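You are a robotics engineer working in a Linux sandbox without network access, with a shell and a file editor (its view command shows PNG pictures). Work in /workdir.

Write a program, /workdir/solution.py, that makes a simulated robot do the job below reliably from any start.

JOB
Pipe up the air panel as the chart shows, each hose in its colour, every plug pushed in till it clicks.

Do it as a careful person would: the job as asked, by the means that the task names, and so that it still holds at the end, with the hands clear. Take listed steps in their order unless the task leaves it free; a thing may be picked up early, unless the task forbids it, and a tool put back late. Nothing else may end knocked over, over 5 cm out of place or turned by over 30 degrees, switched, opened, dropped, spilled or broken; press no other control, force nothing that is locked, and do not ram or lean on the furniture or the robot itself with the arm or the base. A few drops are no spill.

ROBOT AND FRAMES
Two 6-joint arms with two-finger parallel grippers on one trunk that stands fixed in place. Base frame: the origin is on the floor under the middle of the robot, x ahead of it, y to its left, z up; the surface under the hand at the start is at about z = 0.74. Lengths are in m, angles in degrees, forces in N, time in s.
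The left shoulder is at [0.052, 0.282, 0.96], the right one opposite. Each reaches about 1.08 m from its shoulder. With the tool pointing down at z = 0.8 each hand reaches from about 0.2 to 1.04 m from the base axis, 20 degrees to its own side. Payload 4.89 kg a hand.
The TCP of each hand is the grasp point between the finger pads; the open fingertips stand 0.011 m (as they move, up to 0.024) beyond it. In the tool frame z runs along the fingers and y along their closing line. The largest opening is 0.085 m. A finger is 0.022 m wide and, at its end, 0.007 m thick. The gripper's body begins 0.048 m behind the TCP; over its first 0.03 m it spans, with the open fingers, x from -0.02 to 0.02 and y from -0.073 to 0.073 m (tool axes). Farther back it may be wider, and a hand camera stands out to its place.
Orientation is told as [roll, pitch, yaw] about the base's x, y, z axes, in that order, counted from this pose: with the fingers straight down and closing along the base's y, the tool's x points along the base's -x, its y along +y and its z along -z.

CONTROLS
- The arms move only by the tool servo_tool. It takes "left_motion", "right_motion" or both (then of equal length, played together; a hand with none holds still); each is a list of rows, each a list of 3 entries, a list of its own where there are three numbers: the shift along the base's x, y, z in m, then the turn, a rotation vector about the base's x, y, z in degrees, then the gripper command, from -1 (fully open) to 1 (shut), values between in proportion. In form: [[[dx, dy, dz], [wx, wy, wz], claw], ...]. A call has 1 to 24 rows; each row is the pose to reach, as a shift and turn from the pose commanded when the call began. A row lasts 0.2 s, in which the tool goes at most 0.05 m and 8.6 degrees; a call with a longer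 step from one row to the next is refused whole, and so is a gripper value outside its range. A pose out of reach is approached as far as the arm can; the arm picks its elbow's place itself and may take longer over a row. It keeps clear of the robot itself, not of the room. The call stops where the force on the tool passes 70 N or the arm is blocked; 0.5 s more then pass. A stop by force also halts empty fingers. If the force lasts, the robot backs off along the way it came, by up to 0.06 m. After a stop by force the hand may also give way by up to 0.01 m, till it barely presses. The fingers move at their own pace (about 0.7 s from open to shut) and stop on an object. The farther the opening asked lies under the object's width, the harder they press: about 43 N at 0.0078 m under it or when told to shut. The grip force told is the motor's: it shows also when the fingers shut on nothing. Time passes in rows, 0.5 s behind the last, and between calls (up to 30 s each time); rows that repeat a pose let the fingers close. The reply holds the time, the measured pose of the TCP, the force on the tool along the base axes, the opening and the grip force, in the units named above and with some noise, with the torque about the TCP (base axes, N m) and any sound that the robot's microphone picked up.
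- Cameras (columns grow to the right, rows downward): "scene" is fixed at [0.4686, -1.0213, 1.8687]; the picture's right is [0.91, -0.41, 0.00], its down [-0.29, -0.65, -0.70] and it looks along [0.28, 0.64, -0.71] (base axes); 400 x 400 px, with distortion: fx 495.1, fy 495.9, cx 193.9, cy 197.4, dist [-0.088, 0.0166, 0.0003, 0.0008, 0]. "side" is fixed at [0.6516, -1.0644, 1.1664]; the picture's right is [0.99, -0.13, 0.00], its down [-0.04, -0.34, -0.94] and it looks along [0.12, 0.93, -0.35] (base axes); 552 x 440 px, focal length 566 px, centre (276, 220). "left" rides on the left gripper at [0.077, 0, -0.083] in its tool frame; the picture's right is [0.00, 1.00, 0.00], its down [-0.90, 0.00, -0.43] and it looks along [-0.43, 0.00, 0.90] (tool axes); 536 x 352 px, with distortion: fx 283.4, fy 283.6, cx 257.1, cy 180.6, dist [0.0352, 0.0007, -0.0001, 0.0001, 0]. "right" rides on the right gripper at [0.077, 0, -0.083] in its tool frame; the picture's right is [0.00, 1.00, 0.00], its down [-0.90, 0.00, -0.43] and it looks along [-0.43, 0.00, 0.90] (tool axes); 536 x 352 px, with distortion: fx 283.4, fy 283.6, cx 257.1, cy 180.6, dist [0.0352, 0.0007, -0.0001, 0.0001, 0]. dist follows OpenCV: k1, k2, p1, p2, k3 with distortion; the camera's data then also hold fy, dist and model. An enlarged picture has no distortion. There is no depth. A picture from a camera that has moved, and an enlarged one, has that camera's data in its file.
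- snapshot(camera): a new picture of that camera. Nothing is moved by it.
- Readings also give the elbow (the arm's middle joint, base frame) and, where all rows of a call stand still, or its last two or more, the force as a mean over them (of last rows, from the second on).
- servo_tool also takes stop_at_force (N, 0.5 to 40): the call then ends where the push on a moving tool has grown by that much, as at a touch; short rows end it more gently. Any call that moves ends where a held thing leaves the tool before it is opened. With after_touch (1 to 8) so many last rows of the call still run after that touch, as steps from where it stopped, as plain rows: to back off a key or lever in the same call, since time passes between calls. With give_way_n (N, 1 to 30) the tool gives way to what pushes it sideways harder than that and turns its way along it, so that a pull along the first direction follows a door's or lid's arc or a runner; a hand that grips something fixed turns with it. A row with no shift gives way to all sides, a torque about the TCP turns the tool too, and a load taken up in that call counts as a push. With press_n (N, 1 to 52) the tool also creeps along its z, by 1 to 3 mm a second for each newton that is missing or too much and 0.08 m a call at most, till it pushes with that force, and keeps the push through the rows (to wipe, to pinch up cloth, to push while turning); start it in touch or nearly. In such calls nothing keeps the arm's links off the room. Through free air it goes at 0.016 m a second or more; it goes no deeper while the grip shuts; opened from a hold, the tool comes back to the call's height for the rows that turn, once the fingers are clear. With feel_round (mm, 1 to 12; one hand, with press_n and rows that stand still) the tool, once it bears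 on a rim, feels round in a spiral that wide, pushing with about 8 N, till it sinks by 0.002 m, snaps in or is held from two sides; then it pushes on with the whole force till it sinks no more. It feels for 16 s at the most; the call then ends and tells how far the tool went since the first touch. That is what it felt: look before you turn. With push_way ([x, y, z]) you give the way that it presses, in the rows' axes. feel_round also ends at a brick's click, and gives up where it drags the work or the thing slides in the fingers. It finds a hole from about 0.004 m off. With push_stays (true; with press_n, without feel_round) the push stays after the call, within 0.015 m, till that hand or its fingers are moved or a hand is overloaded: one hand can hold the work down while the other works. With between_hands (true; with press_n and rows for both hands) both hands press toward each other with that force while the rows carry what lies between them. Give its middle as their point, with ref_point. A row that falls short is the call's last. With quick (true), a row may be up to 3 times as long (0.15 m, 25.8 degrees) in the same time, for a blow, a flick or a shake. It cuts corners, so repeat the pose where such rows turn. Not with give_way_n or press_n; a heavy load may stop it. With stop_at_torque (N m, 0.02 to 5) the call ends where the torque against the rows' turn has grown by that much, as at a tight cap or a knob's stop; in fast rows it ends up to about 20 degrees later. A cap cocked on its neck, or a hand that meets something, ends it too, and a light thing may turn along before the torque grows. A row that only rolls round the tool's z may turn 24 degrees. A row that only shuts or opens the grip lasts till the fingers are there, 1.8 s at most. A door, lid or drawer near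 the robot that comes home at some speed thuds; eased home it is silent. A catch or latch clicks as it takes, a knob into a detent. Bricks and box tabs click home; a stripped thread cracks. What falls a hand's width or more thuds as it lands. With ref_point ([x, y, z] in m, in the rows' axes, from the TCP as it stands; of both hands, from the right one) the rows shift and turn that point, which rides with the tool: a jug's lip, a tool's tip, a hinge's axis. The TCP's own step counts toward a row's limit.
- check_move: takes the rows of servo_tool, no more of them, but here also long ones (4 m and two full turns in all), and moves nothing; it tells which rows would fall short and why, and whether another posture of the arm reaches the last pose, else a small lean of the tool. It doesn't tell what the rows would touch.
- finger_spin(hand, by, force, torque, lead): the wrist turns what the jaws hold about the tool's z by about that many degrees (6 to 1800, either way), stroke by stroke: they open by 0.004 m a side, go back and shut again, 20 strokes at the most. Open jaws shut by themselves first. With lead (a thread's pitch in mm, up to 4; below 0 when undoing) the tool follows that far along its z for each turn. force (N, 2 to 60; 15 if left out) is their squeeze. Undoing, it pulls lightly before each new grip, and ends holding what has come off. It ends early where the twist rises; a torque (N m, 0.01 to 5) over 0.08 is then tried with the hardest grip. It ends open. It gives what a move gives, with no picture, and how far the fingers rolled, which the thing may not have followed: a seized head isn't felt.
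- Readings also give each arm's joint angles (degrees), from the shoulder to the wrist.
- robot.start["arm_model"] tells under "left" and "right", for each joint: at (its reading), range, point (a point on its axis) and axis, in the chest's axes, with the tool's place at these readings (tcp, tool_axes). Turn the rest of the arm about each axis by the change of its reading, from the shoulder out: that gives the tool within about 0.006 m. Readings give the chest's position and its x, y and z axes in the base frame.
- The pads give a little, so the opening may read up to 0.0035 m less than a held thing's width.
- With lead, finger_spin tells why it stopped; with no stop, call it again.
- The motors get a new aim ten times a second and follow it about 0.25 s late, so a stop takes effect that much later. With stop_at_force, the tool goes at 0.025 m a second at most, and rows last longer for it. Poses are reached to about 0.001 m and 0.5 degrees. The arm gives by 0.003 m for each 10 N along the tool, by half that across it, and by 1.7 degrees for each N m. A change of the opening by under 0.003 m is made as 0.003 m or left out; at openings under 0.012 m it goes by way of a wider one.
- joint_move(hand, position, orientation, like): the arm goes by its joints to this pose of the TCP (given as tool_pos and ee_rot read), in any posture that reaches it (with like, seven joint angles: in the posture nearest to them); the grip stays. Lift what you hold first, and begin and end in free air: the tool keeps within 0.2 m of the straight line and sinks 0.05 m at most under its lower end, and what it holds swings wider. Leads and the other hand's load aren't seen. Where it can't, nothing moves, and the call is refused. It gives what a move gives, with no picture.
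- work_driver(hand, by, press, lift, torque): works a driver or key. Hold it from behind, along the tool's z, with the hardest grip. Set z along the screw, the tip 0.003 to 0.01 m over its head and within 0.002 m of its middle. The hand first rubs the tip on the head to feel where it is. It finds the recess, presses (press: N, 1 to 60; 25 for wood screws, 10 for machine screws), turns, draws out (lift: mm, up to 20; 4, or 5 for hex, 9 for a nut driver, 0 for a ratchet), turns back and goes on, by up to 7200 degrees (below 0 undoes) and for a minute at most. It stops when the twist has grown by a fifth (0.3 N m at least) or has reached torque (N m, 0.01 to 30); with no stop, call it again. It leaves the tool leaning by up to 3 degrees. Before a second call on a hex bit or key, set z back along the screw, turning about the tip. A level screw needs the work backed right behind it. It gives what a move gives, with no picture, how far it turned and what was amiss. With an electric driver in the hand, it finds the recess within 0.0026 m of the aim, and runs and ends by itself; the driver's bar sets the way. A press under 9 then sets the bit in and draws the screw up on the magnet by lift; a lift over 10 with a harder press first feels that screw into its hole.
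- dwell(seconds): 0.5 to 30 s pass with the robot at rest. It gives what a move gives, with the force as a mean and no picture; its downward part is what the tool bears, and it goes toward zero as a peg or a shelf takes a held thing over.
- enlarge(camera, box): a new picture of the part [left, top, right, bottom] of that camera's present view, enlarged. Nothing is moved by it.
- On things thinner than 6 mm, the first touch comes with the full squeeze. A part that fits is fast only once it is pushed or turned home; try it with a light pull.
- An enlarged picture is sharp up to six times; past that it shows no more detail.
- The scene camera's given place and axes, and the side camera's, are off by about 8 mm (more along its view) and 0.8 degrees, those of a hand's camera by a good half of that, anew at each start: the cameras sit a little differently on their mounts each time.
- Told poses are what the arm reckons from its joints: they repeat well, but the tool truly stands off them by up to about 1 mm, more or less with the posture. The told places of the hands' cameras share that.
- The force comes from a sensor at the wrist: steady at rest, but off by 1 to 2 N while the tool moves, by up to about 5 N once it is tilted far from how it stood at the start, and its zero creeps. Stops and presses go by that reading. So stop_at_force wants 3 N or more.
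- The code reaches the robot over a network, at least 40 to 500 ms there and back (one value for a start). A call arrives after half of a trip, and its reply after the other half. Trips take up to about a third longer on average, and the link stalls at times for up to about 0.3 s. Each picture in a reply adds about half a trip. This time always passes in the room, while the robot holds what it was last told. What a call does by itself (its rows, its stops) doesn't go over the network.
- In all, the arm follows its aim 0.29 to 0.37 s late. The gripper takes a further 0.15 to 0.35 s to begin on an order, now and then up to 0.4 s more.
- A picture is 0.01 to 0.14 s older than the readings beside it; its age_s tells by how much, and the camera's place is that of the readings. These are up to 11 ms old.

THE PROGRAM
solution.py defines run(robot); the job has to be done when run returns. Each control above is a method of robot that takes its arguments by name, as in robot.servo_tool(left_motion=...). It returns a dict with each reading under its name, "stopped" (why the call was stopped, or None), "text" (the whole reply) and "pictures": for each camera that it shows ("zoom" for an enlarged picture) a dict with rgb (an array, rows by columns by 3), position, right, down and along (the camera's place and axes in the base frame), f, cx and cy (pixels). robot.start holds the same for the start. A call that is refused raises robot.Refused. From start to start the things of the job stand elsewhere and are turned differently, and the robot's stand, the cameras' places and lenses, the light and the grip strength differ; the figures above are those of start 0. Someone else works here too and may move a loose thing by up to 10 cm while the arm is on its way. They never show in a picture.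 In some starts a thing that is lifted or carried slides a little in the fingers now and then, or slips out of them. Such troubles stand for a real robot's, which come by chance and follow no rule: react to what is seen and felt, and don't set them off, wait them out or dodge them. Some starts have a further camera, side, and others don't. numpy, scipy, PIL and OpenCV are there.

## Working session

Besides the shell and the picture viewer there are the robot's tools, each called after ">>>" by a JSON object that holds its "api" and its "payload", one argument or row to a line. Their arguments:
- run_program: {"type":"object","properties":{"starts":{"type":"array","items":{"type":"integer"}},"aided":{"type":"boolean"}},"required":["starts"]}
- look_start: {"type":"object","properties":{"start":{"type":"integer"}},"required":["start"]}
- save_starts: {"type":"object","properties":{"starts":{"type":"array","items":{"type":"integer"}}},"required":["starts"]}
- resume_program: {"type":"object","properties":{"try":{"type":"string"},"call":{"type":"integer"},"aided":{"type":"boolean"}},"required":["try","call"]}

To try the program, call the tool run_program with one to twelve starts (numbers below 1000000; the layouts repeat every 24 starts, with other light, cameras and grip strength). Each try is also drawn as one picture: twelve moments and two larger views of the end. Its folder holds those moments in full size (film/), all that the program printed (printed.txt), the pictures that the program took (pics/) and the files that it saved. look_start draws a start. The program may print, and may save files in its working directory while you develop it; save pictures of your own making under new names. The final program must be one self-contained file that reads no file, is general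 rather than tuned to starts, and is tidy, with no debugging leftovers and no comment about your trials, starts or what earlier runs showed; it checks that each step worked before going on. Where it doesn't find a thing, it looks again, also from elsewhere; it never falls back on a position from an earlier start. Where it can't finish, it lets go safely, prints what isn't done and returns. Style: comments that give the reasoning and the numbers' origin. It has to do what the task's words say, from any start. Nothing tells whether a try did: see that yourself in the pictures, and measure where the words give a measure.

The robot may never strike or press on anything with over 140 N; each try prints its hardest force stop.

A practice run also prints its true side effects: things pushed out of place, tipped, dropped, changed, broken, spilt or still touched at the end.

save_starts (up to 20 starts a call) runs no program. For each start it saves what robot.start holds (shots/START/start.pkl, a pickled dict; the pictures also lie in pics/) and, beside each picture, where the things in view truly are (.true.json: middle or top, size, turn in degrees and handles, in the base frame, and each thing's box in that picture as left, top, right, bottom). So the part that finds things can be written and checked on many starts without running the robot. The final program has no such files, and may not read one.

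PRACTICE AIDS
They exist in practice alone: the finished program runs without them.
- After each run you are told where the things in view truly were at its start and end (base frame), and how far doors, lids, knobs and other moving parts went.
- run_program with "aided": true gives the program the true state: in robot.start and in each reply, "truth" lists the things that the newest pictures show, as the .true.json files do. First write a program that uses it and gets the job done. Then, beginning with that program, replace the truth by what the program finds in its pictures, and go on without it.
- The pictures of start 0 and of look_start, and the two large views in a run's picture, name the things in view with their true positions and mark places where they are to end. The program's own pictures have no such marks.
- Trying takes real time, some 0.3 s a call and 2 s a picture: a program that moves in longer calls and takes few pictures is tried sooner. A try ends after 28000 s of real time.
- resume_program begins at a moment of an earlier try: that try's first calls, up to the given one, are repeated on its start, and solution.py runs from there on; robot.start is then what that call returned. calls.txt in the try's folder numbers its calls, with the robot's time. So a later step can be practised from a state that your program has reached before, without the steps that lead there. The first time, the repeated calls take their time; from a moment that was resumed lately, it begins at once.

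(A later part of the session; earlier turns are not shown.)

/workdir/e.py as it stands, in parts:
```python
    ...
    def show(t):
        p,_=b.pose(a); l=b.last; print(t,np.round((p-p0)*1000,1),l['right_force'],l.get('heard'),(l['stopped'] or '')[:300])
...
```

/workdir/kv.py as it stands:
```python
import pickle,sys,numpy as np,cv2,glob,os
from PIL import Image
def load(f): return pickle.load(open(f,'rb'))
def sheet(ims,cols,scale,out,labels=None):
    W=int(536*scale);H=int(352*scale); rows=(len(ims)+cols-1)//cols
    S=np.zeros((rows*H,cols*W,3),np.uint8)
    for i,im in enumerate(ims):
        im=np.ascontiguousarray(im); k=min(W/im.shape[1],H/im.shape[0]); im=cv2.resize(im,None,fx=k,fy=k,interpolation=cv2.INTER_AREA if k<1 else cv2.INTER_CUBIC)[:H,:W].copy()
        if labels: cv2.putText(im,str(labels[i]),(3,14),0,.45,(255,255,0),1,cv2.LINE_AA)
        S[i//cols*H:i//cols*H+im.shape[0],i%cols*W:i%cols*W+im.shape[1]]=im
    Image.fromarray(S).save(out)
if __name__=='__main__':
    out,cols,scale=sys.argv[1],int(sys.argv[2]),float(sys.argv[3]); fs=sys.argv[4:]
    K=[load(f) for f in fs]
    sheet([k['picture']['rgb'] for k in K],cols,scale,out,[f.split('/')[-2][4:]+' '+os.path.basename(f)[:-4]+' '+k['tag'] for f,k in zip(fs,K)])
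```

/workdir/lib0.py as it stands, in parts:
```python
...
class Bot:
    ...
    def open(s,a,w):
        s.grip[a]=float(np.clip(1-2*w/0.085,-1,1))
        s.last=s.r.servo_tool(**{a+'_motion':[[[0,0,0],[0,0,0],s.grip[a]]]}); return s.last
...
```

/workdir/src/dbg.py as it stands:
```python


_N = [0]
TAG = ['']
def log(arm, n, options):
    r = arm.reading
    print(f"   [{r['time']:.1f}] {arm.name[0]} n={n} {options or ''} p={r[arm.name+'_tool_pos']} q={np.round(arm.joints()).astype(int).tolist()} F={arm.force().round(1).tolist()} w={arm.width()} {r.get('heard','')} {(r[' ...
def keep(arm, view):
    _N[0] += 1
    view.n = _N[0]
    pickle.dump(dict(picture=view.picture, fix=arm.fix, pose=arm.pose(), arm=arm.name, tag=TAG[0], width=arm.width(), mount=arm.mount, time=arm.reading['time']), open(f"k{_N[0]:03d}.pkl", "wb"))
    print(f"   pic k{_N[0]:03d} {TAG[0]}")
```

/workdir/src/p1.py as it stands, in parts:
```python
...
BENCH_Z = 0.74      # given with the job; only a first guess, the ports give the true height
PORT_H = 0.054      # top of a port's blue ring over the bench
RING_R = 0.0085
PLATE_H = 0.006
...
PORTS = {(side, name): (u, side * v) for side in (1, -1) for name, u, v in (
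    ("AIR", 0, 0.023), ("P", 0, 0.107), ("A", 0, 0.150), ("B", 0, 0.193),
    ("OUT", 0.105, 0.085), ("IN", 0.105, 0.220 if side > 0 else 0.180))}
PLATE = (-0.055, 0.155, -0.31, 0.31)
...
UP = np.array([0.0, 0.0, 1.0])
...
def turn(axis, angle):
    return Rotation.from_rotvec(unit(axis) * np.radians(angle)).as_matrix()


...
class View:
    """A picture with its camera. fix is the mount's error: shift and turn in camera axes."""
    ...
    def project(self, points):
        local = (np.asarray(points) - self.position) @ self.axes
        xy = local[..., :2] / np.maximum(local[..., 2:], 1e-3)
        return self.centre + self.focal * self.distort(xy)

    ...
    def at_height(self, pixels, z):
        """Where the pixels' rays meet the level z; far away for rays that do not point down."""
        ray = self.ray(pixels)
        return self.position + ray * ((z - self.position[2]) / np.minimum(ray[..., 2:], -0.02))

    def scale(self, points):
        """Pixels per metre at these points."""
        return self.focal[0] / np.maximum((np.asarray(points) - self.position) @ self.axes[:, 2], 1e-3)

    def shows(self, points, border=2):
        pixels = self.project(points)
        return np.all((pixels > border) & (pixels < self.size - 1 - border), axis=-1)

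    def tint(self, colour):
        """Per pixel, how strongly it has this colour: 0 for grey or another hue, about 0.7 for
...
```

View /workdir/tmp/m.png

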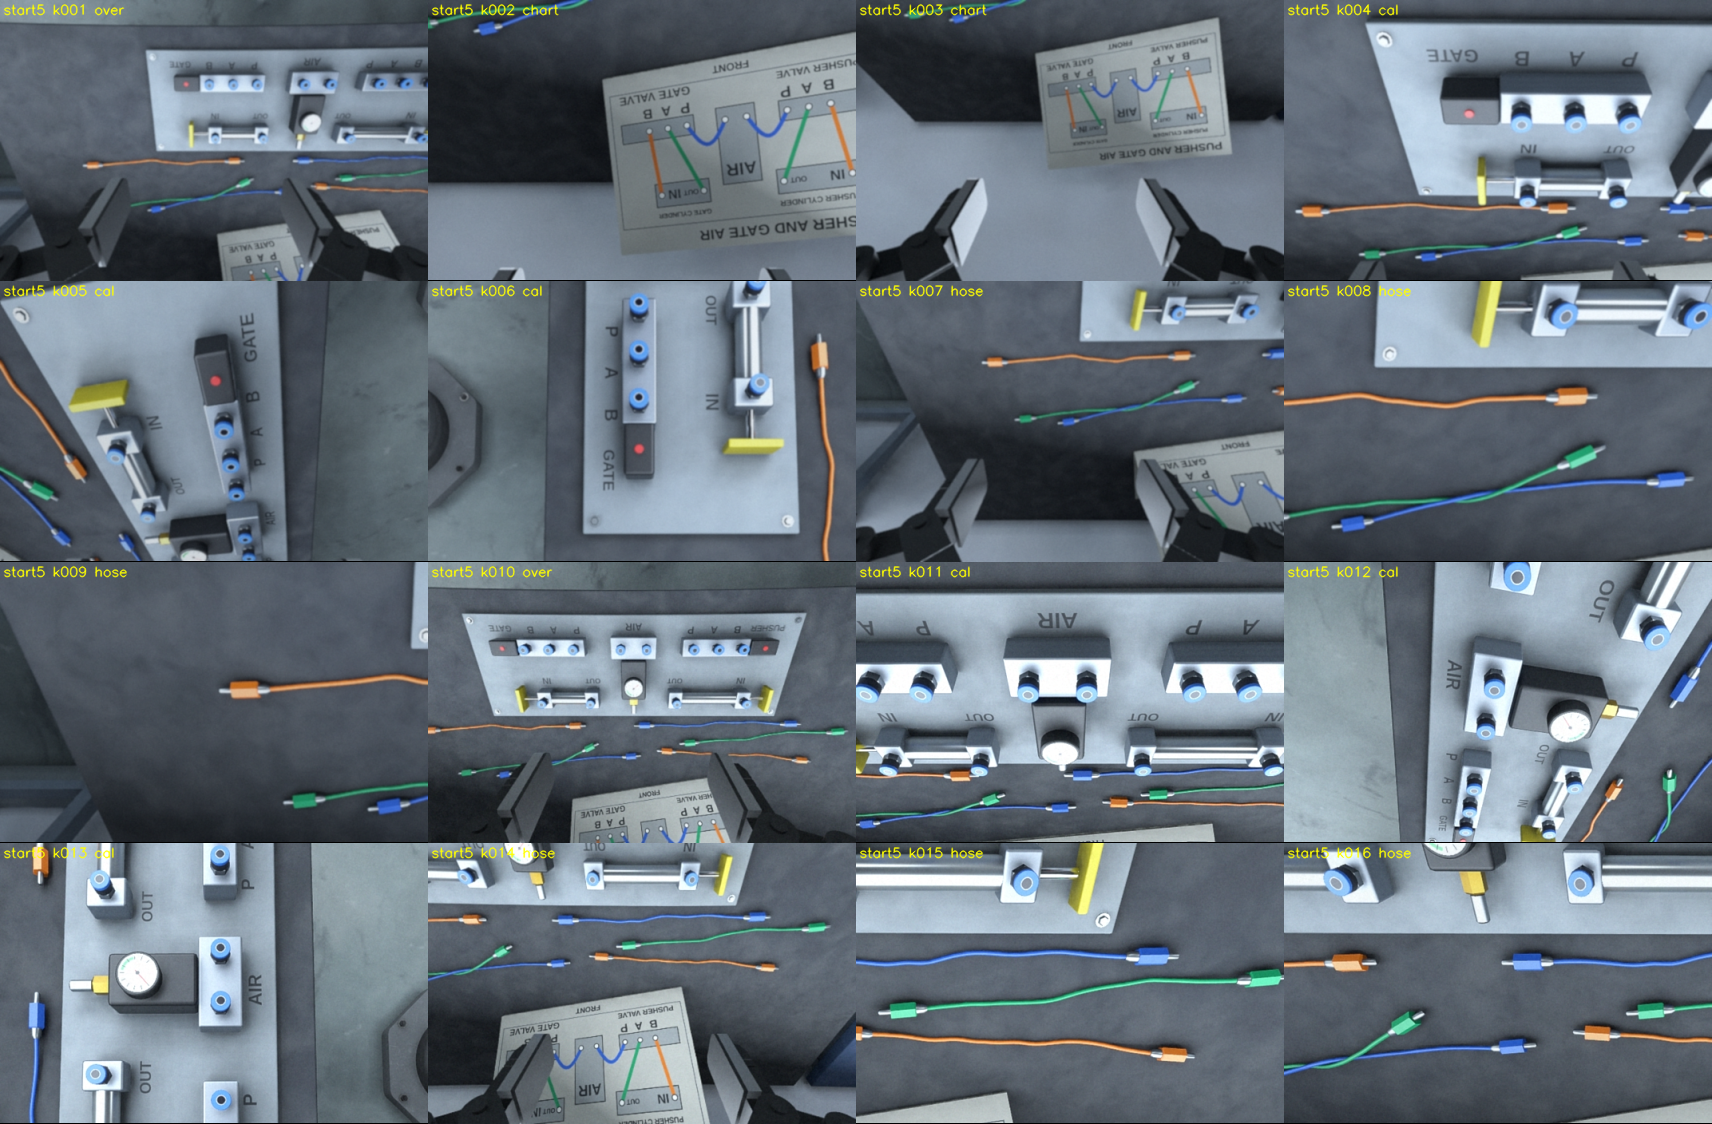

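View /workdir/tmp/m2.png

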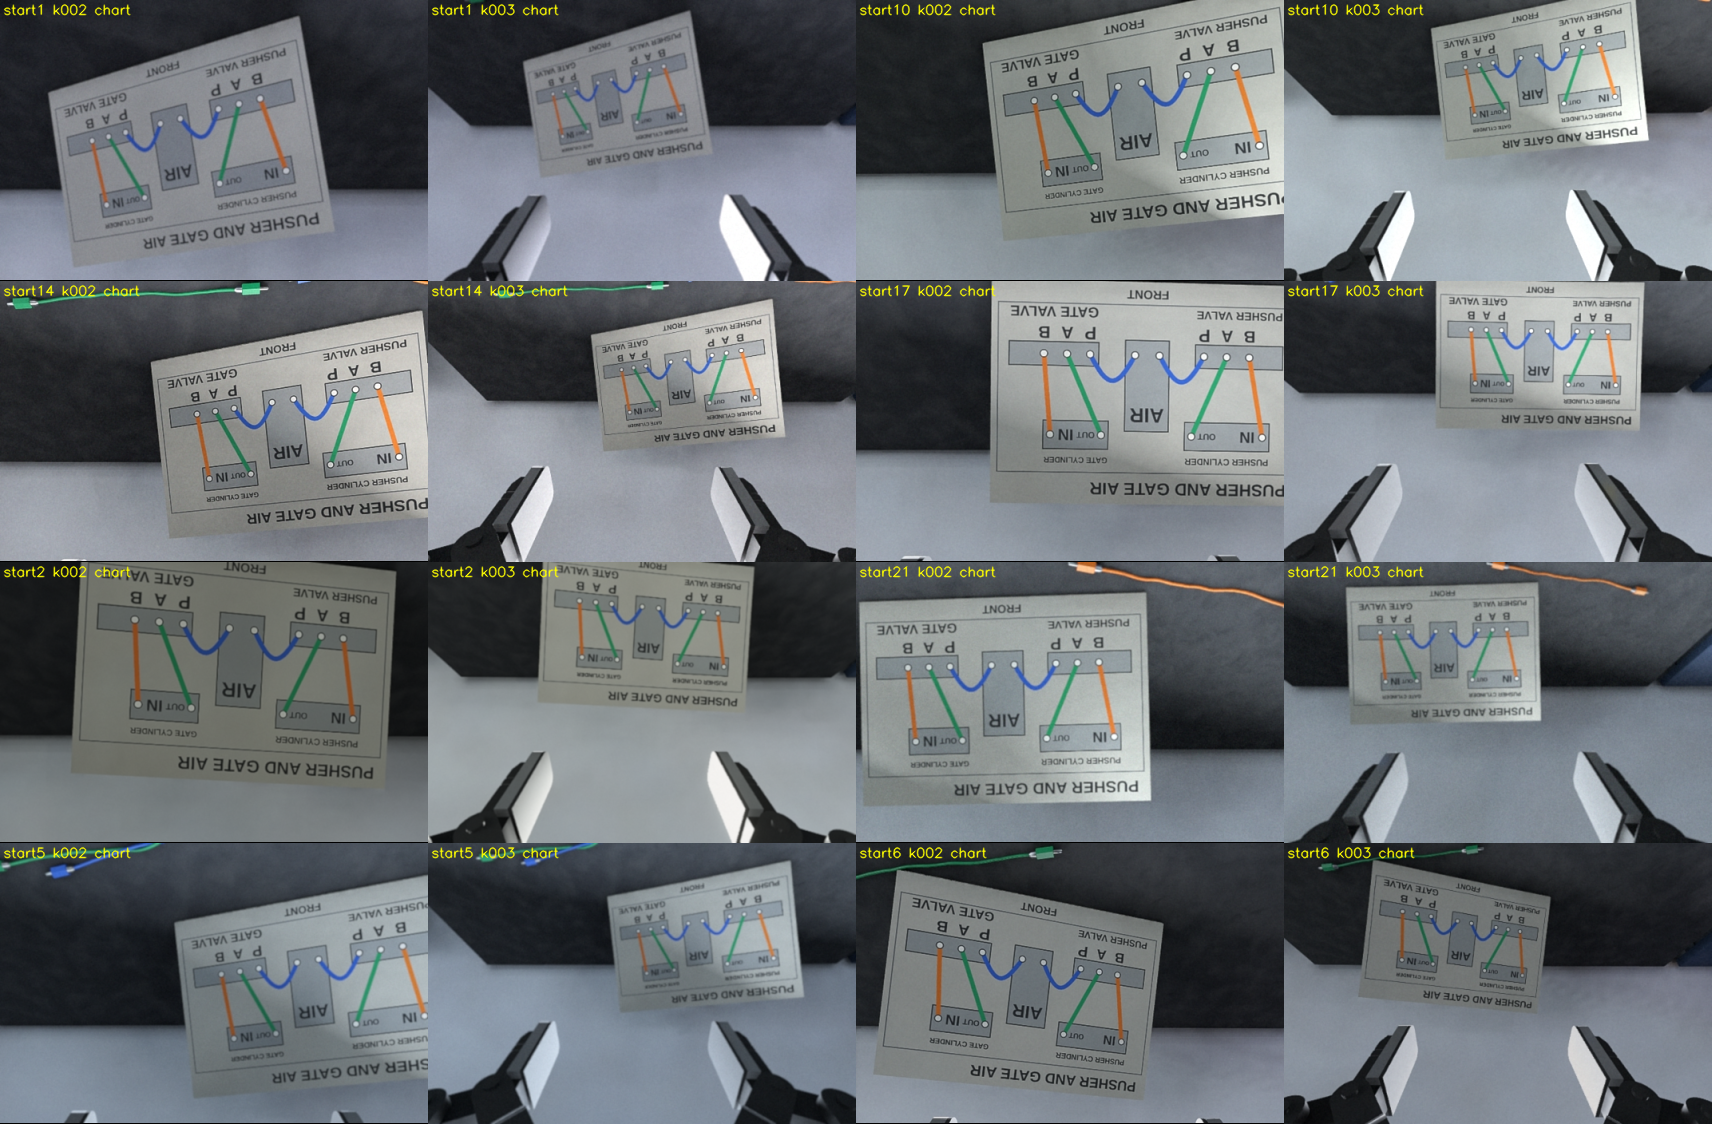

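```bash
cd /workdir; cat t1.py; python3 kv.py tmp/m.png 2 1.7 runs/010_start21/k002.pkl runs/010_start5/k004.pkl runs/010_start5/k005.pkl runs/010_start2/k013.pkl
```

```text
from lib0 import *
from scipy.optimize import least_squares
np.set_printoptions(precision=4,suppress=True,linewidth=160)
D='runs/004_start0/'
pics={n:pickle.load(open(D+n+'.pkl','rb')) for n in [f'{c}{i}' for c in 'vz' for i in range(7)]}
def rings(pic):
    im=pic['rgb'].astype(np.float32); R,G,B=im[...,0],im[...,1],im[...,2]
    m=((B-R)>70)&(G>R+25)&(G>0.6*B)
    cs,_=cv2.findContours(m.astype(np.uint8),cv2.RETR_EXTERNAL,cv2.CHAIN_APPROX_NONE); out=[]
    for c in cs:
        if len(c)<20 or c.min()<1 or c[:,0,0].max()>534 or c[:,0,1].max()>im.shape[0]-2: continue
        mm=np.zeros(m.shape,np.uint8); cv2.drawContours(mm,[c],-1,1,-1)
        hole=cv2.erode(mm,np.ones((3,3)))&~m
        if hole.sum()<4: continue
        w=np.clip(130-(B-R),0,60)*cv2.dilate(hole.astype(np.uint8),np.ones((3,3)))
        if w.sum()<1: continue
        y,x=np.mgrid[:m.shape[0],:m.shape[1]]
        out.append(((w*x).sum()/w.sum(),(w*y).sum()/w.sum(),cv2.fitEllipse(c)[1],cv2.minEnclosingCircle(np.argwhere(hole).astype(np.float32))[1]))
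    return out
obs=[]; P=[]
for n,p in pics.items():
    for r in rings(p):
        X=onplane(p,np.array(r[:2]),0.79)
        d=[np.linalg.norm(X-q) for q in P]
        if d and min(d)<0.018: k=int(np.argmin(d))
        else: P.append(X); k=len(P)-1
        obs.append((n,k,np.array(r[:2])))
        if n=='z0': print(np.array(r[2])*((X-p['position'])@p['along'])/p['f'], 2*r[3]*((X-p['position'])@p['along'])/p['f'])
print(len(P),len(obs))
def fix(p,c):
    p=dict(p); C=np.stack([p['right'],p['down'],p['along']],1); p['position']=p['position']+C@c[:3]; C=C@Rot.from_rotvec(c[3:6]).as_matrix(); p['right'],p['down'],p['along']=C.T; return p
def res(x):
    Q=x[6:].reshape(-1,3); pp={n:fix(p,x[:6]) for n,p in pics.items()}
    return np.concatenate([(project(pp[n],Q[k])-u)*283/pp[n]['f'] for n,k,u in obs]+[x[:3]/.005*.3,x[3:6]/.008*.3])
s=least_squares(res,np.r_[np.zeros(6),np.ravel(P)],loss='soft_l1',f_scale=.3)
print(s.x[:6]); Q=s.x[6:].reshape(-1,3); print(Q[np.lexsort((Q[:,1],Q[:,0]>.72))])
r=s.fun[:-6].reshape(-1,2)
for n in pics: 
    i=[j for j,o in enumerate(obs) if o[0]==n]
    if i: print(n,len(i),r[i].mean(0),r[i].std(0))
pickle.dump((s.x[:6],Q),open('tmp/cal0.pkl','wb'))
# ortho views
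p={n:fix(q,s.x[:6]) for n,q in pics.items()}
def tri(l):
    A=0;b=0
    for n,u in l:
        d=ray(p[n],np.array(u,float)); M=np.eye(3)-np.outer(d,d); A=A+M; b=b+M@p[n]['position']
    return np.linalg.solve(A,b)
print('gauge',tri([('v0',(387,143)),('v1',(229,144)),('v2',(102,148)),('v3',(253,150)),('v4',(247,201)),('v6',(257,134))]))
print('red',tri([('v0',(125,65)),('v5',(80,92))]),tri([('v1',(493,63)),('v2',(358,68)),('v3',(511,81))]))
for n,u in [('v0',(57,11)),('v0',(82,219)),('v2',(438,0)),('v2',(393,203)),('v5',(27,46)),('v5',(479,46)),('v5',(437,184)),('v5',(71,186))]: print(n,onplane(p[n],np.array(u,float),.746))
print('yellow',tri([('v0',(145,153)),('v5',(104,143)),('v3',(55,133))]),tri([('v0',(146,203)),('v5',(109,178))]))
print('inlet',tri([('v0',(366,209)),('v1',(233,209)),('v2',(130,197)),('v6',(310,145))]))
print('airblock',tri([('v0',(336,45)),('v1',(187,45)),('v3',(207,60))]),tri([('v0',(429,87)),('v1',(274,88)),('v3',(296,97))]))
print('chart',tri([('v2',(267,305)),('v3',(340,235)),('v5',(336,262)),('v4',(118,219))]))
```

View /workdir/tmp/m.png

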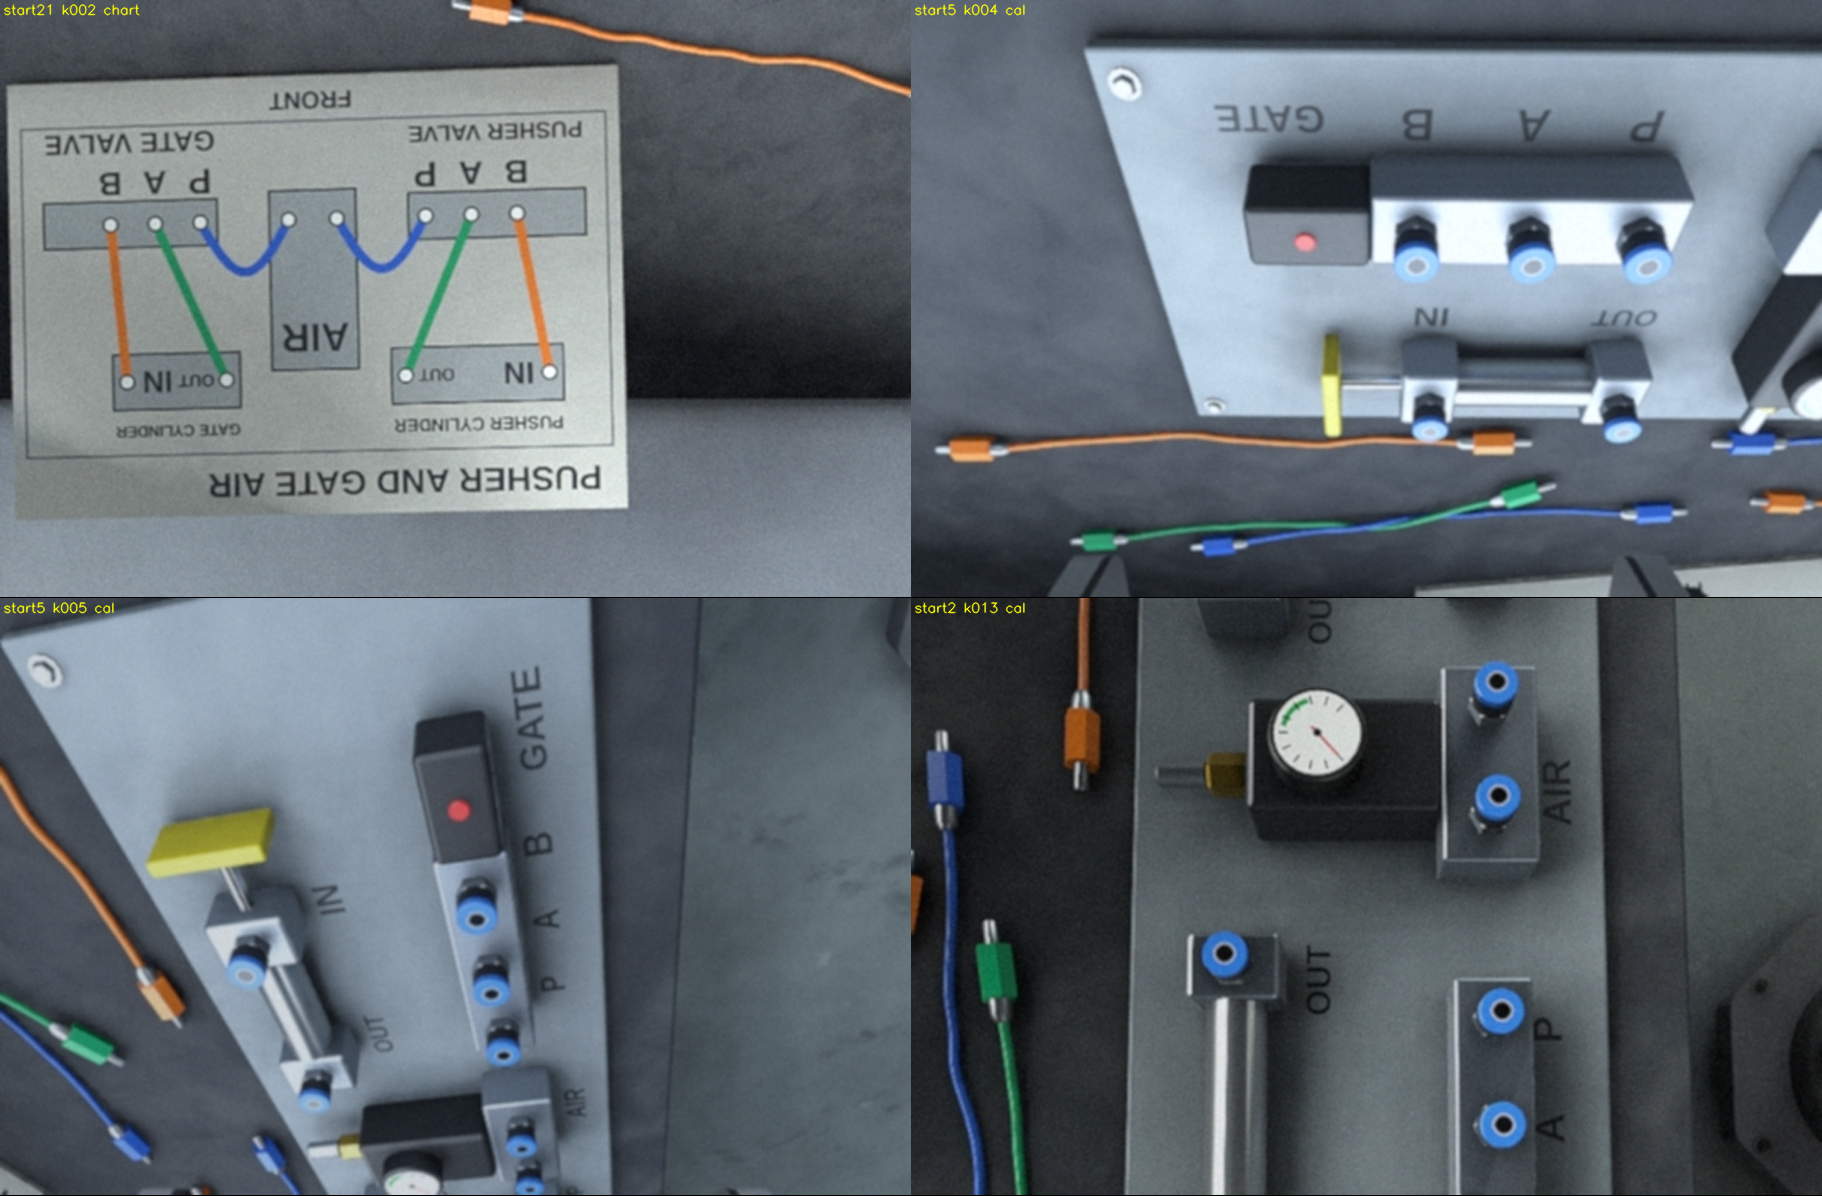

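```bash
cd /workdir; python3 - <<'E'
from kv import *
fs=['runs/008_start0/'+n for n in 'ga1 ga2 gb1 gb2 ba1 ba2 bb1 bb2'.split()]+['runs/005_start0/'+n for n in 'a0 a2 a4 a6 b4'.split()]+['runs/006_start0/a4','runs/006_start0/b3','runs/007_start0/b5']
sheet([load(f+'.pkl')['rgb'] for f in fs],4,.85,'tmp/m.png',[f[5:] for f in fs])
E
```

```text
(no output)
```

View /workdir/tmp/m.png

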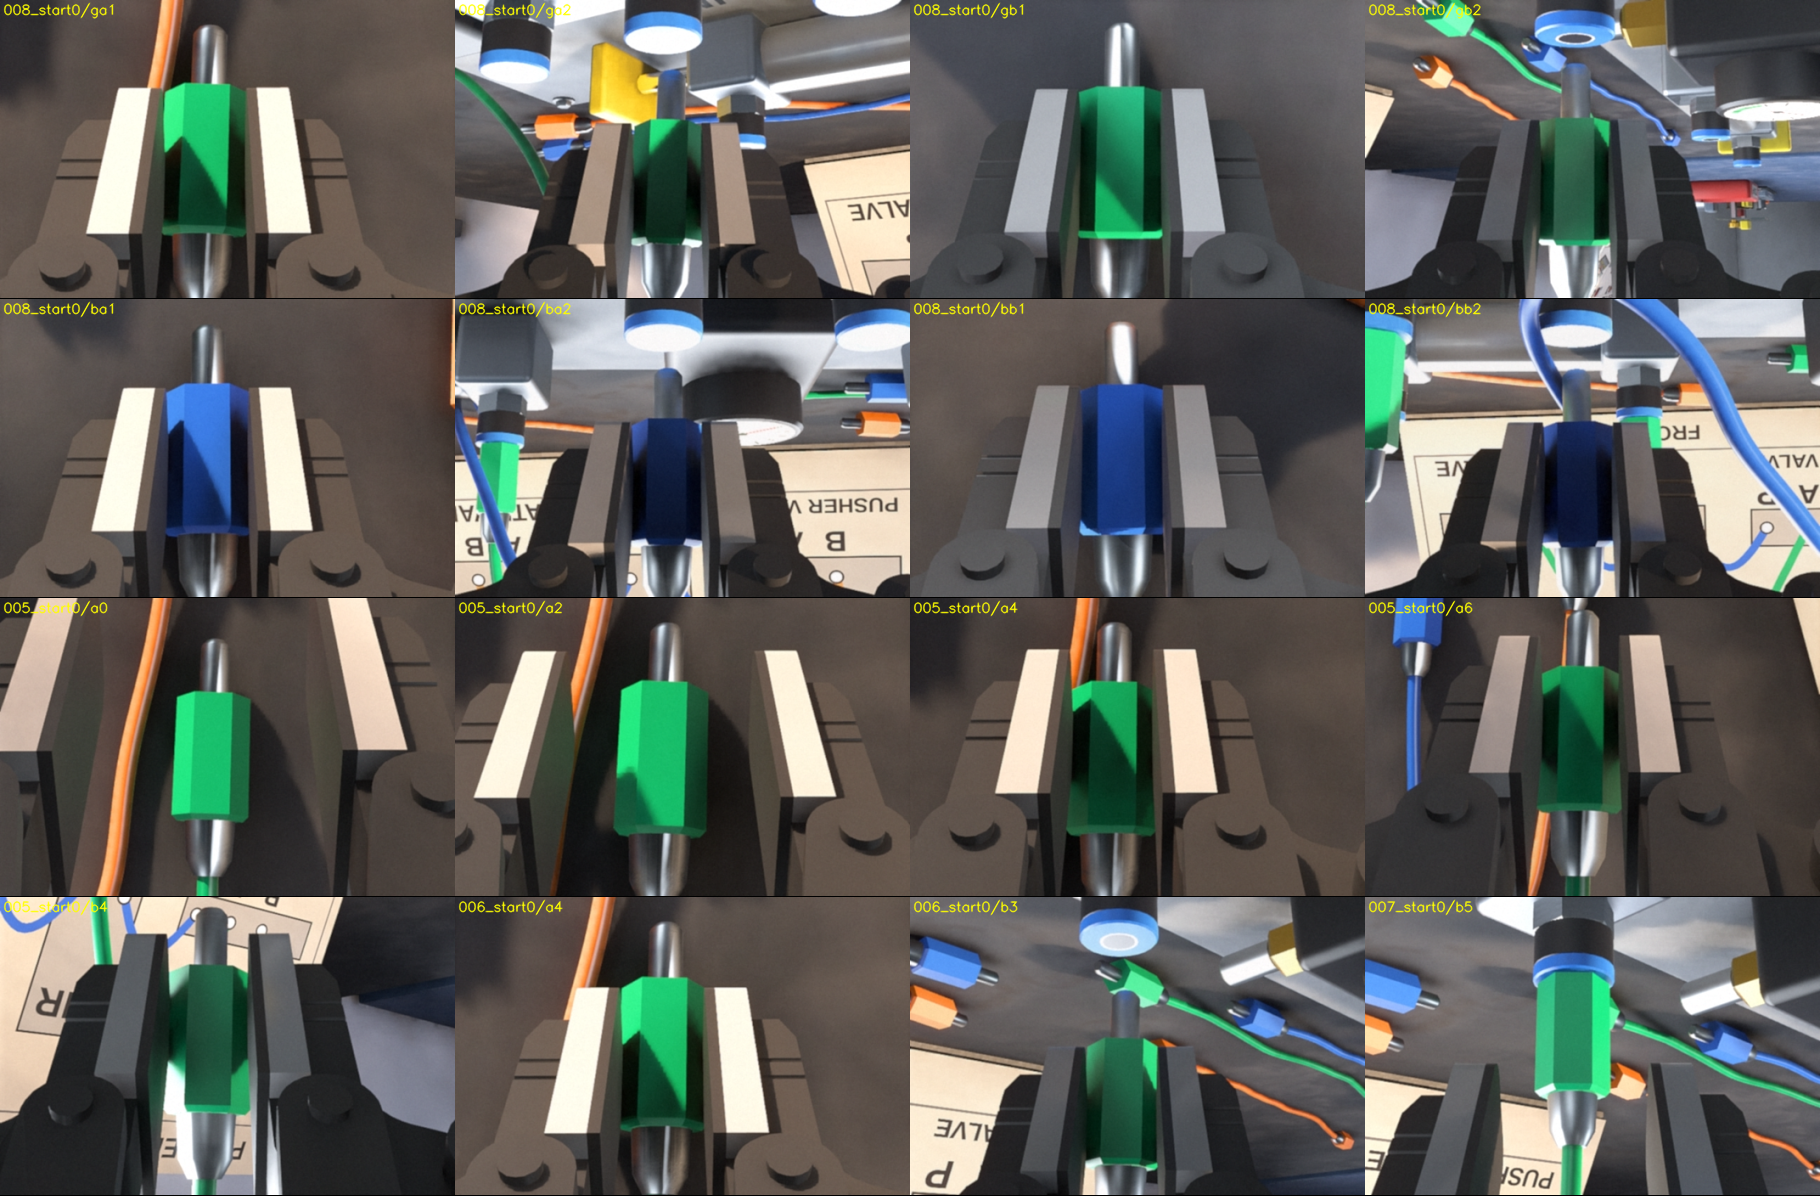

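```bash
cd /workdir; sed -i 's/^from scipy.optimize import least_squares/from scipy.ndimage import map_coordinates\nfrom scipy.optimize import least_squares/' src/p1.py
cat > src/p2.py <<'E'


# ---------------------------------------------------------------------------------------------
# Finding the panel, and calibrating a hand camera on it
# ---------------------------------------------------------------------------------------------

def sample(image, pixels):
    """Values of a one-channel image at any array of pixel positions; 0 outside it."""
    return map_coordinates(image, [pixels[..., 1], pixels[..., 0]], order=1)


def circle(count):
    angles = np.arange(count) * 2 * np.pi / count
    return np.stack([np.cos(angles), np.sin(angles), 0 * angles], 1)


class Panel:
    """Where the panel stands: its origin on the bench and its yaw."""

    def __init__(self, origin, yaw):
        self.origin, self.yaw = np.array(origin, float), yaw
        self.axes = turn(UP, yaw)
        self.bench = self.origin[2]

    def at(self, u, v, height=0.0):
        return self.origin + self.axes @ [u, v, height]

    def local(self, points):
        return (np.asarray(points) - self.origin) @ self.axes

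    def port(self, key):
        """The middle of a port's mouth."""
        return self.at(*PORTS[key], PORT_H)

    def floor(self, points):
        """Height of what a loose thing rests on at these points: the plate or the bench."""
        u, v, _ = np.moveaxis(self.local(points), -1, 0)
        on_plate = (u > PLATE[0]) & (u < PLATE[1]) & (v > PLATE[2]) & (v < PLATE[3])
        return self.bench + PLATE_H * on_plate


def find_panel(view):
    """The panel from the pattern of its rings, or None if too few of them show."""
    corners = view.at_height(view.size * np.array([[0, 0], [0, 1], [1, 0], [1, 1]]), BENCH_Z + PORT_H)
    low, high = np.clip([corners.min(0), corners.max(0)], [0.2, -1, 0], [1.2, 1, 1])
    x, y = np.meshgrid(np.arange(low[0], high[0], 0.001), np.arange(low[1], high[1], 0.001), indexing="ij")
    grid = np.stack([x, y, np.full_like(x, BENCH_Z + PORT_H)], -1)
    blue = sample(view.tint("blue"), view.project(grid))
    # On this millimetre plan a ring is blue all round at 6 mm from a middle that is not.
    around = [np.roll(blue, np.round(6.2 * d[:2]).astype(int), (0, 1)) for d in circle(12)]
    score = cv2.GaussianBlur(np.sort(around, axis=0)[1] - blue, (0, 0), 1)
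    peaks = (score > 0.05) & (score == cv2.dilate(score, np.ones((15, 15))))
    rings = grid[peaks][np.argsort(-score[peaks])[:20]] @ [1, 1j, 0]
    ports = np.array(list(PORTS.values())) @ [1, 1j]
    best, most = None, 5
    for a, b in itertools.combinations(rings, 2):
        for p, q in itertools.permutations(ports, 2):
            if abs(q - p) > 0.08 and abs(abs(b - a) - abs(q - p)) < 0.005:
                spin = np.exp(1j * np.angle((b - a) / (q - p)))
                origin = (a + b - (p + q) * spin) / 2
                gaps = np.abs(origin + ports[:, None] * spin - rings).min(1)
                hits = np.clip(1.2 - gaps / 0.008, 0, 1).sum()
                if hits > most:
                    best = Panel([origin.real, origin.imag, BENCH_Z], np.angle(spin, deg=True))
                    most = hits
    return best


def find_mouth(view, guess, within):
    """The middle of the port's mouth that lies within so far of guess, or None if it is hidden.

    It goes by the ring's inner edge, 4.1 mm from the middle, where white turns blue. That edge
    lies flat in the ring's top, so unlike the outline it is a true circle from any side.
    """
    if not view.shows(guess, RING_R * view.scale(guess)):
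        return None
    blue = cv2.GaussianBlur(view.rgb[..., 2].astype(np.float32) - view.rgb[..., 0], (0, 0), 0.7)
    spokes = circle(24)
    steps = np.arange(-within, within + 1e-6, 0.0005)
    tries = guess + np.array([[dx, dy, 0] for dx in steps for dy in steps])
    inner, outer = (sample(blue, view.project(tries[:, None] + r * spokes)) for r in (0.0028, 0.0057))
    contrast = np.quantile(outer - inner, 0.3, axis=1)
    if contrast.max() < 20:
        return None
    middle = tries[contrast.argmax()]
    radii = np.linspace(0.0024, 0.0060, 37)
    for _ in range(3):
        profile = sample(blue, view.project(middle + spokes[:, None] * radii[:, None]))
        rise = np.clip(np.diff(profile), 0, None) ** 2 + 1e-9
        edge = rise @ (radii[1:] + radii[:-1]) / 2 / rise.sum(1)
        clear = profile[:, -5:].mean(1) - profile[:, :5].mean(1) > 0.5 * contrast.max()
        if clear.sum() < 17:
            return None
        terms = (spokes + UP)[clear]
        fit = np.linalg.lstsq(terms, edge[clear], rcond=None)[0]
        middle = middle + fit * [1, 1, 0]
    round_enough = np.std(terms @ fit - edge[clear]) < 0.0003 and abs(fit[2] - 0.0041) < 0.0007
    return middle if round_enough else None


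def calibrate(sightings, panel):
    """Fit the camera mount's error and the panel's place to sightings (picture, port, pixel).

    Returns the mount's fix, the panel, and the typical miss in m.
    """
    def misses(x):
        fitted = Panel(x[6:9], x[9])
        views = {id(picture): View(picture, x[:6]) for picture, _, _ in sightings}
        return np.array([(views[id(picture)].project(fitted.port(key)) - pixel)
                         / views[id(picture)].scale(fitted.port(key)) for picture, key, pixel in sightings])

    def residuals(x):
        # Told poses are true to a few tenths of a millimetre; mounts to 5 mm and half a degree.
        return np.concatenate([misses(x).ravel() / 0.0003, x[:3] / 0.005, x[3:6] / 0.009])

    first = np.concatenate([np.zeros(6), panel.origin, [panel.yaw]])
    x = least_squares(residuals, first, loss="soft_l1", f_scale=2, x_scale=[0.001] * 9 + [0.1]).x
    return x[:6], Panel(x[6:9], x[9]), np.median(np.linalg.norm(misses(x), axis=1))
E
cat > build.sh <<'E'
#!/bin/sh
# ./build.sh [extra part]  -> solution.py with logging;  ./build.sh final -> stripped
cd /workdir/src
P=$(ls p[0-9].py)
if [ "$1" = final ]; then cat $P | grep -v '#DBG' > ../solution.py; else cat $P dbg.py $1 > ../solution.py; fi
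E
chmod +x build.sh; ./build.sh
cat > t4.py <<'E'
from solution import *
from kv import *
import time
np.set_printoptions(precision=2,suppress=True,linewidth=160)
C={}; allr={}
for d in sorted(glob.glob('runs/010_*')):
    K=[load(f) for f in sorted(glob.glob(d+'/k*.pkl'))]
    for arm in ('right','left'):
        t=time.time()
        ks=[k for k in K if k['arm']==arm]
        P=find_panel(View(ks[0]['picture']))
        S=[]; n=[]
        for k in ks:
            if k['tag'] in ('cal','over'):
                v=View(k['picture']); c=0
                for key in PORTS:
                    m=find_mouth(v,P.port(key),.012)
                    if m is not None: S.append((k['picture'],key,v.project(m))); c+=1
                n.append(c)
        fix,P2,e=calibrate(S,P)
        S2=[s for s in S if 'dist' not in s[0]]
        fixb,P3,e3=calibrate(S2,P)
        print(d[9:],arm[0],n,fix*1000,P2.origin*1000,round(P2.yaw,2),'miss',round(e*1000,2),'| zoom only',(fixb-fix)[:3]*1000,round(e3*1000,2),round(time.time()-t,1))
        C[d,arm]=(fix,P2.origin,P2.yaw)
        for pic,key,px in S2: allr.setdefault(key,[]).append(P2.local(View(pic,fix).at_height(px,P2.port(key)[2]))[:2]-PORTS[key])
for k,v in allr.items(): print(k,len(v),np.mean(v,0)*1000,np.std(v,0)*1000)
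pickle.dump(C,open('tmp/cal010.pkl','wb'))
E
python3 t4.py; python3 -c "
import pickle;print(pickle.load(open('shots/0/start.pkl','rb'))['arm_model']['right']['range'],pickle.load(open('shots/0/start.pkl','rb'))['arm_model']['left']['range'])"
```

```text
[[-170.0, 170.0], [-95.0, 112.0], [0.0, 0.0], [2.0, 164.0], [-66.0, 273.0], [-170.0, 170.0], [-175.0, 175.0]] [[-170.0, 170.0], [-95.0, 112.0], [0.0, 0.0], [2.0, 164.0], [-66.0, 273.0], [-170.0, 170.0], [-175.0, 175.0]]Traceback (most recent call last):
  File "/workdir/t4.py", line 17, in <module>
    m=find_mouth(v,P.port(key),.012)
                   ^^^^^^
AttributeError: 'NoneType' object has no attribute 'port'
```

```bash
cd /workdir; cat > t5.py <<'E'
from solution import *
from kv import *
ims=[]
for d in sorted(glob.glob('runs/010_*'))[:4]:
    view=View(load(d+'/k001.pkl')['picture'])
    ims+=[view.rgb[:200,200:500],np.dstack([(view.tint('blue')*255).astype(np.uint8)]*3)[:200,200:500]]
    print(find_panel(view))
sheet(ims,4,.85,'tmp/m.png')
E
python3 t5.py
```

```text
None
None
<solution.Panel object at 0x7f107dcd3620>
<solution.Panel object at 0x7f107dd530b0>
```

View /workdir/tmp/m.png

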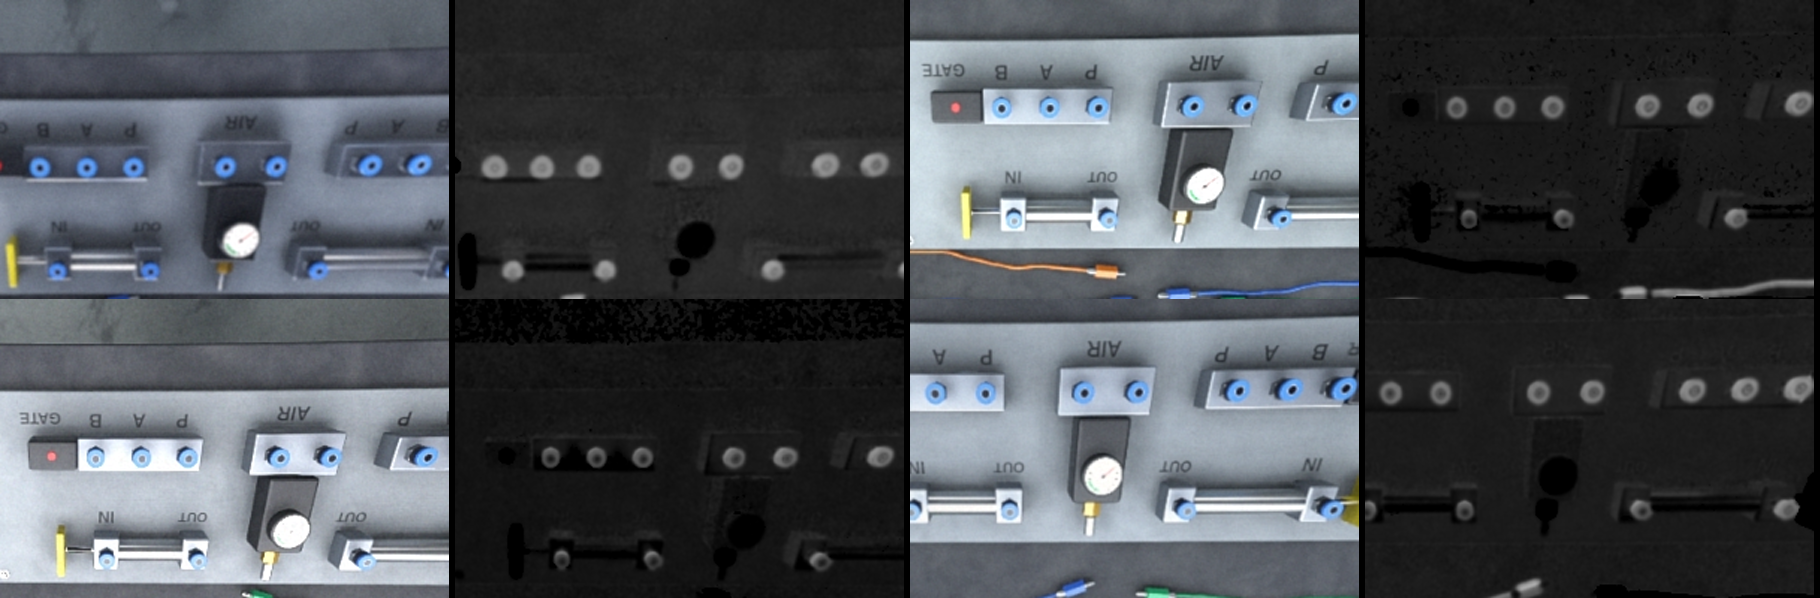

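```bash
cd /workdir; python3 - <<'E'
s=open('src/p2.py').read()
a=s.index('    # On this millimetre plan'); b=s.index('    rings = grid[peaks]')
s=s[:a]+'''    # On this millimetre plan a ring is blue all round at 6 mm from its middle, and not at 15 mm.
    ring, beyond = (np.sort([np.roll(blue, np.round(r * d[:2]).astype(int), (0, 1))
                             for d in circle(12)], axis=0) for r in (6, 15))
    score = cv2.GaussianBlur(ring[2] - beyond[-2], (0, 0), 2)
    peaks = (score > 0.08) & (score == cv2.dilate(score, np.ones((21, 21))))
'''+s[b:]
open('src/p2.py','w').write(s)
E
./build.sh; python3 t4.py
```

```text
start1 r [12, 6, 7, 5] [-1.62 -1.45  5.18 13.84  3.27  2.14] [714.93 -49.12 739.8 ] 0.05 miss 0.18 | zoom only [ 0.72 -0.61  0.33] 0.07 0.9
start1 l [12, 7, 7, 5] [ 3.45  3.79  4.86 11.43  5.35  0.23] [715.48 -48.53 739.75] 0.19 miss 0.1 | zoom only [ 0.26 -0.69 -0.06] 0.05 0.9
start10 r [9, 4, 6, 4] [-0.34 -3.58 -8.15 -4.56  2.14  7.53] [664.78   0.04 739.14] -0.1 miss 0.17 | zoom only [ 1.02 -0.1   0.61] 0.15 0.7
start10 l [11, 6, 7, 5] [ -3.14   0.5  -13.33   1.38  -3.16   0.76] [665.42  -1.13 740.18] -0.04 miss 0.33 | zoom only [0.2  0.7  0.57] 0.19 1.0
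start14 r [9, 5, 6, 4] [  1.61  -2.51  -1.17 -12.73  -7.55  -0.82] [716.39   1.35 739.82] -0.18 miss 0.23 | zoom only [ 0.24  1.47 -0.1 ] 0.09 0.8
start14 l [12, 9, 7, 5] [ 4.84 -1.04 -2.84 -1.78  6.79  8.12] [716.29  -0.11 741.07] -0.05 miss 0.15 | zoom only [-0.77  0.76  0.38] 0.08 0.9
start17 r [12, 6, 8, 6] [ 0.75  2.54  7.95 -3.98  0.46  0.89] [ 664.9  -100.15  739.69] 0.14 miss 0.1 | zoom only [-0.5   0.38  0.12] 0.08 0.9
start17 l [8, 6, 4, 5] [-0.81 -8.31  2.39  1.13 -1.64  1.06] [ 664.72 -101.1   739.87] 0.11 miss 0.1 | zoom only [-0.55 -0.22  0.27] 0.07 0.9
start2 r [12, 4, 7, 5] [ 1.64 -1.57 -4.62  3.45 -1.22  3.52] [666.8  -49.44 739.41] -0.23 miss 0.16 | zoom only [ 0.09 -1.09  0.26] 0.03 0.8
start2 l [12, 6, 7, 5] [2.46 1.85 7.96 5.06 5.9  0.54] [667.09 -50.26 740.99] 0.04 miss 0.1 | zoom only [-0.29 -0.38  0.08] 0.06 0.9
start21 r [9, 8, 8, 5] [-1.42 -0.55  3.35  8.31  6.09  6.65] [ 716.92 -150.21  739.85] -0.38 miss 0.12 | zoom only [-0.11 -0.04  0.25] 0.04 0.9
start21 l [7, 6, 7, 5] [-2.93  3.09 -5.27 -5.51  2.4  -0.88] [ 714.39 -150.15  740.44] -0.39 miss 0.11 | zoom only [-0.02 -0.39  0.06] 0.07 0.8
start5 r [7, 3, 4, 3] [-0.7   0.94 -9.08 -6.16  3.62 -3.75] [714.67   0.91 739.1 ] -179.82 miss 0.11 | zoom only [0.19 0.35 0.34] 0.05 0.7
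start5 l [11, 6, 7, 5] [ 2.28 -4.17 -6.53 -6.4  -5.33  1.41] [715.37   0.91 740.57] -0.1 miss 0.11 | zoom only [ 0.15 -0.2   0.06] 0.11 0.8
start6 r [12, 7, 7, 6] [-1.6  -0.72 -8.22 -3.92 -2.93 -2.14] [715.53 -98.99 739.63] -0.2 miss 0.12 | zoom only [-0.39  0.81  0.19] 0.12 0.9Traceback (most recent call last):
  File "/workdir/t4.py", line 17, in <module>
    m=find_mouth(v,P.port(key),.012)
                   ^^^^^^
AttributeError: 'NoneType' object has no attribute 'port'
```

```bash
cd /workdir; cat > t5.py <<'E'
from solution import *
from kv import *
ims=[]
for f in ['runs/010_start5/k001.pkl','runs/010_start6/k010.pkl']:
    view=View(load(f)['picture']); r=view.rgb.astype(float)
    ims+=[view.rgb[:220],np.dstack([(view.tint('blue')*255).astype(np.uint8)]*3)[:220],np.dstack([np.clip((r[...,2]-r[...,0])*1.5,0,255).astype(np.uint8)]*3)[:220]]
    print(find_panel(view))
sheet(ims,3,1.15,'tmp/m.png')
E
python3 t5.py
```

```text
<solution.Panel object at 0x7fd675dd3d90>
None
```

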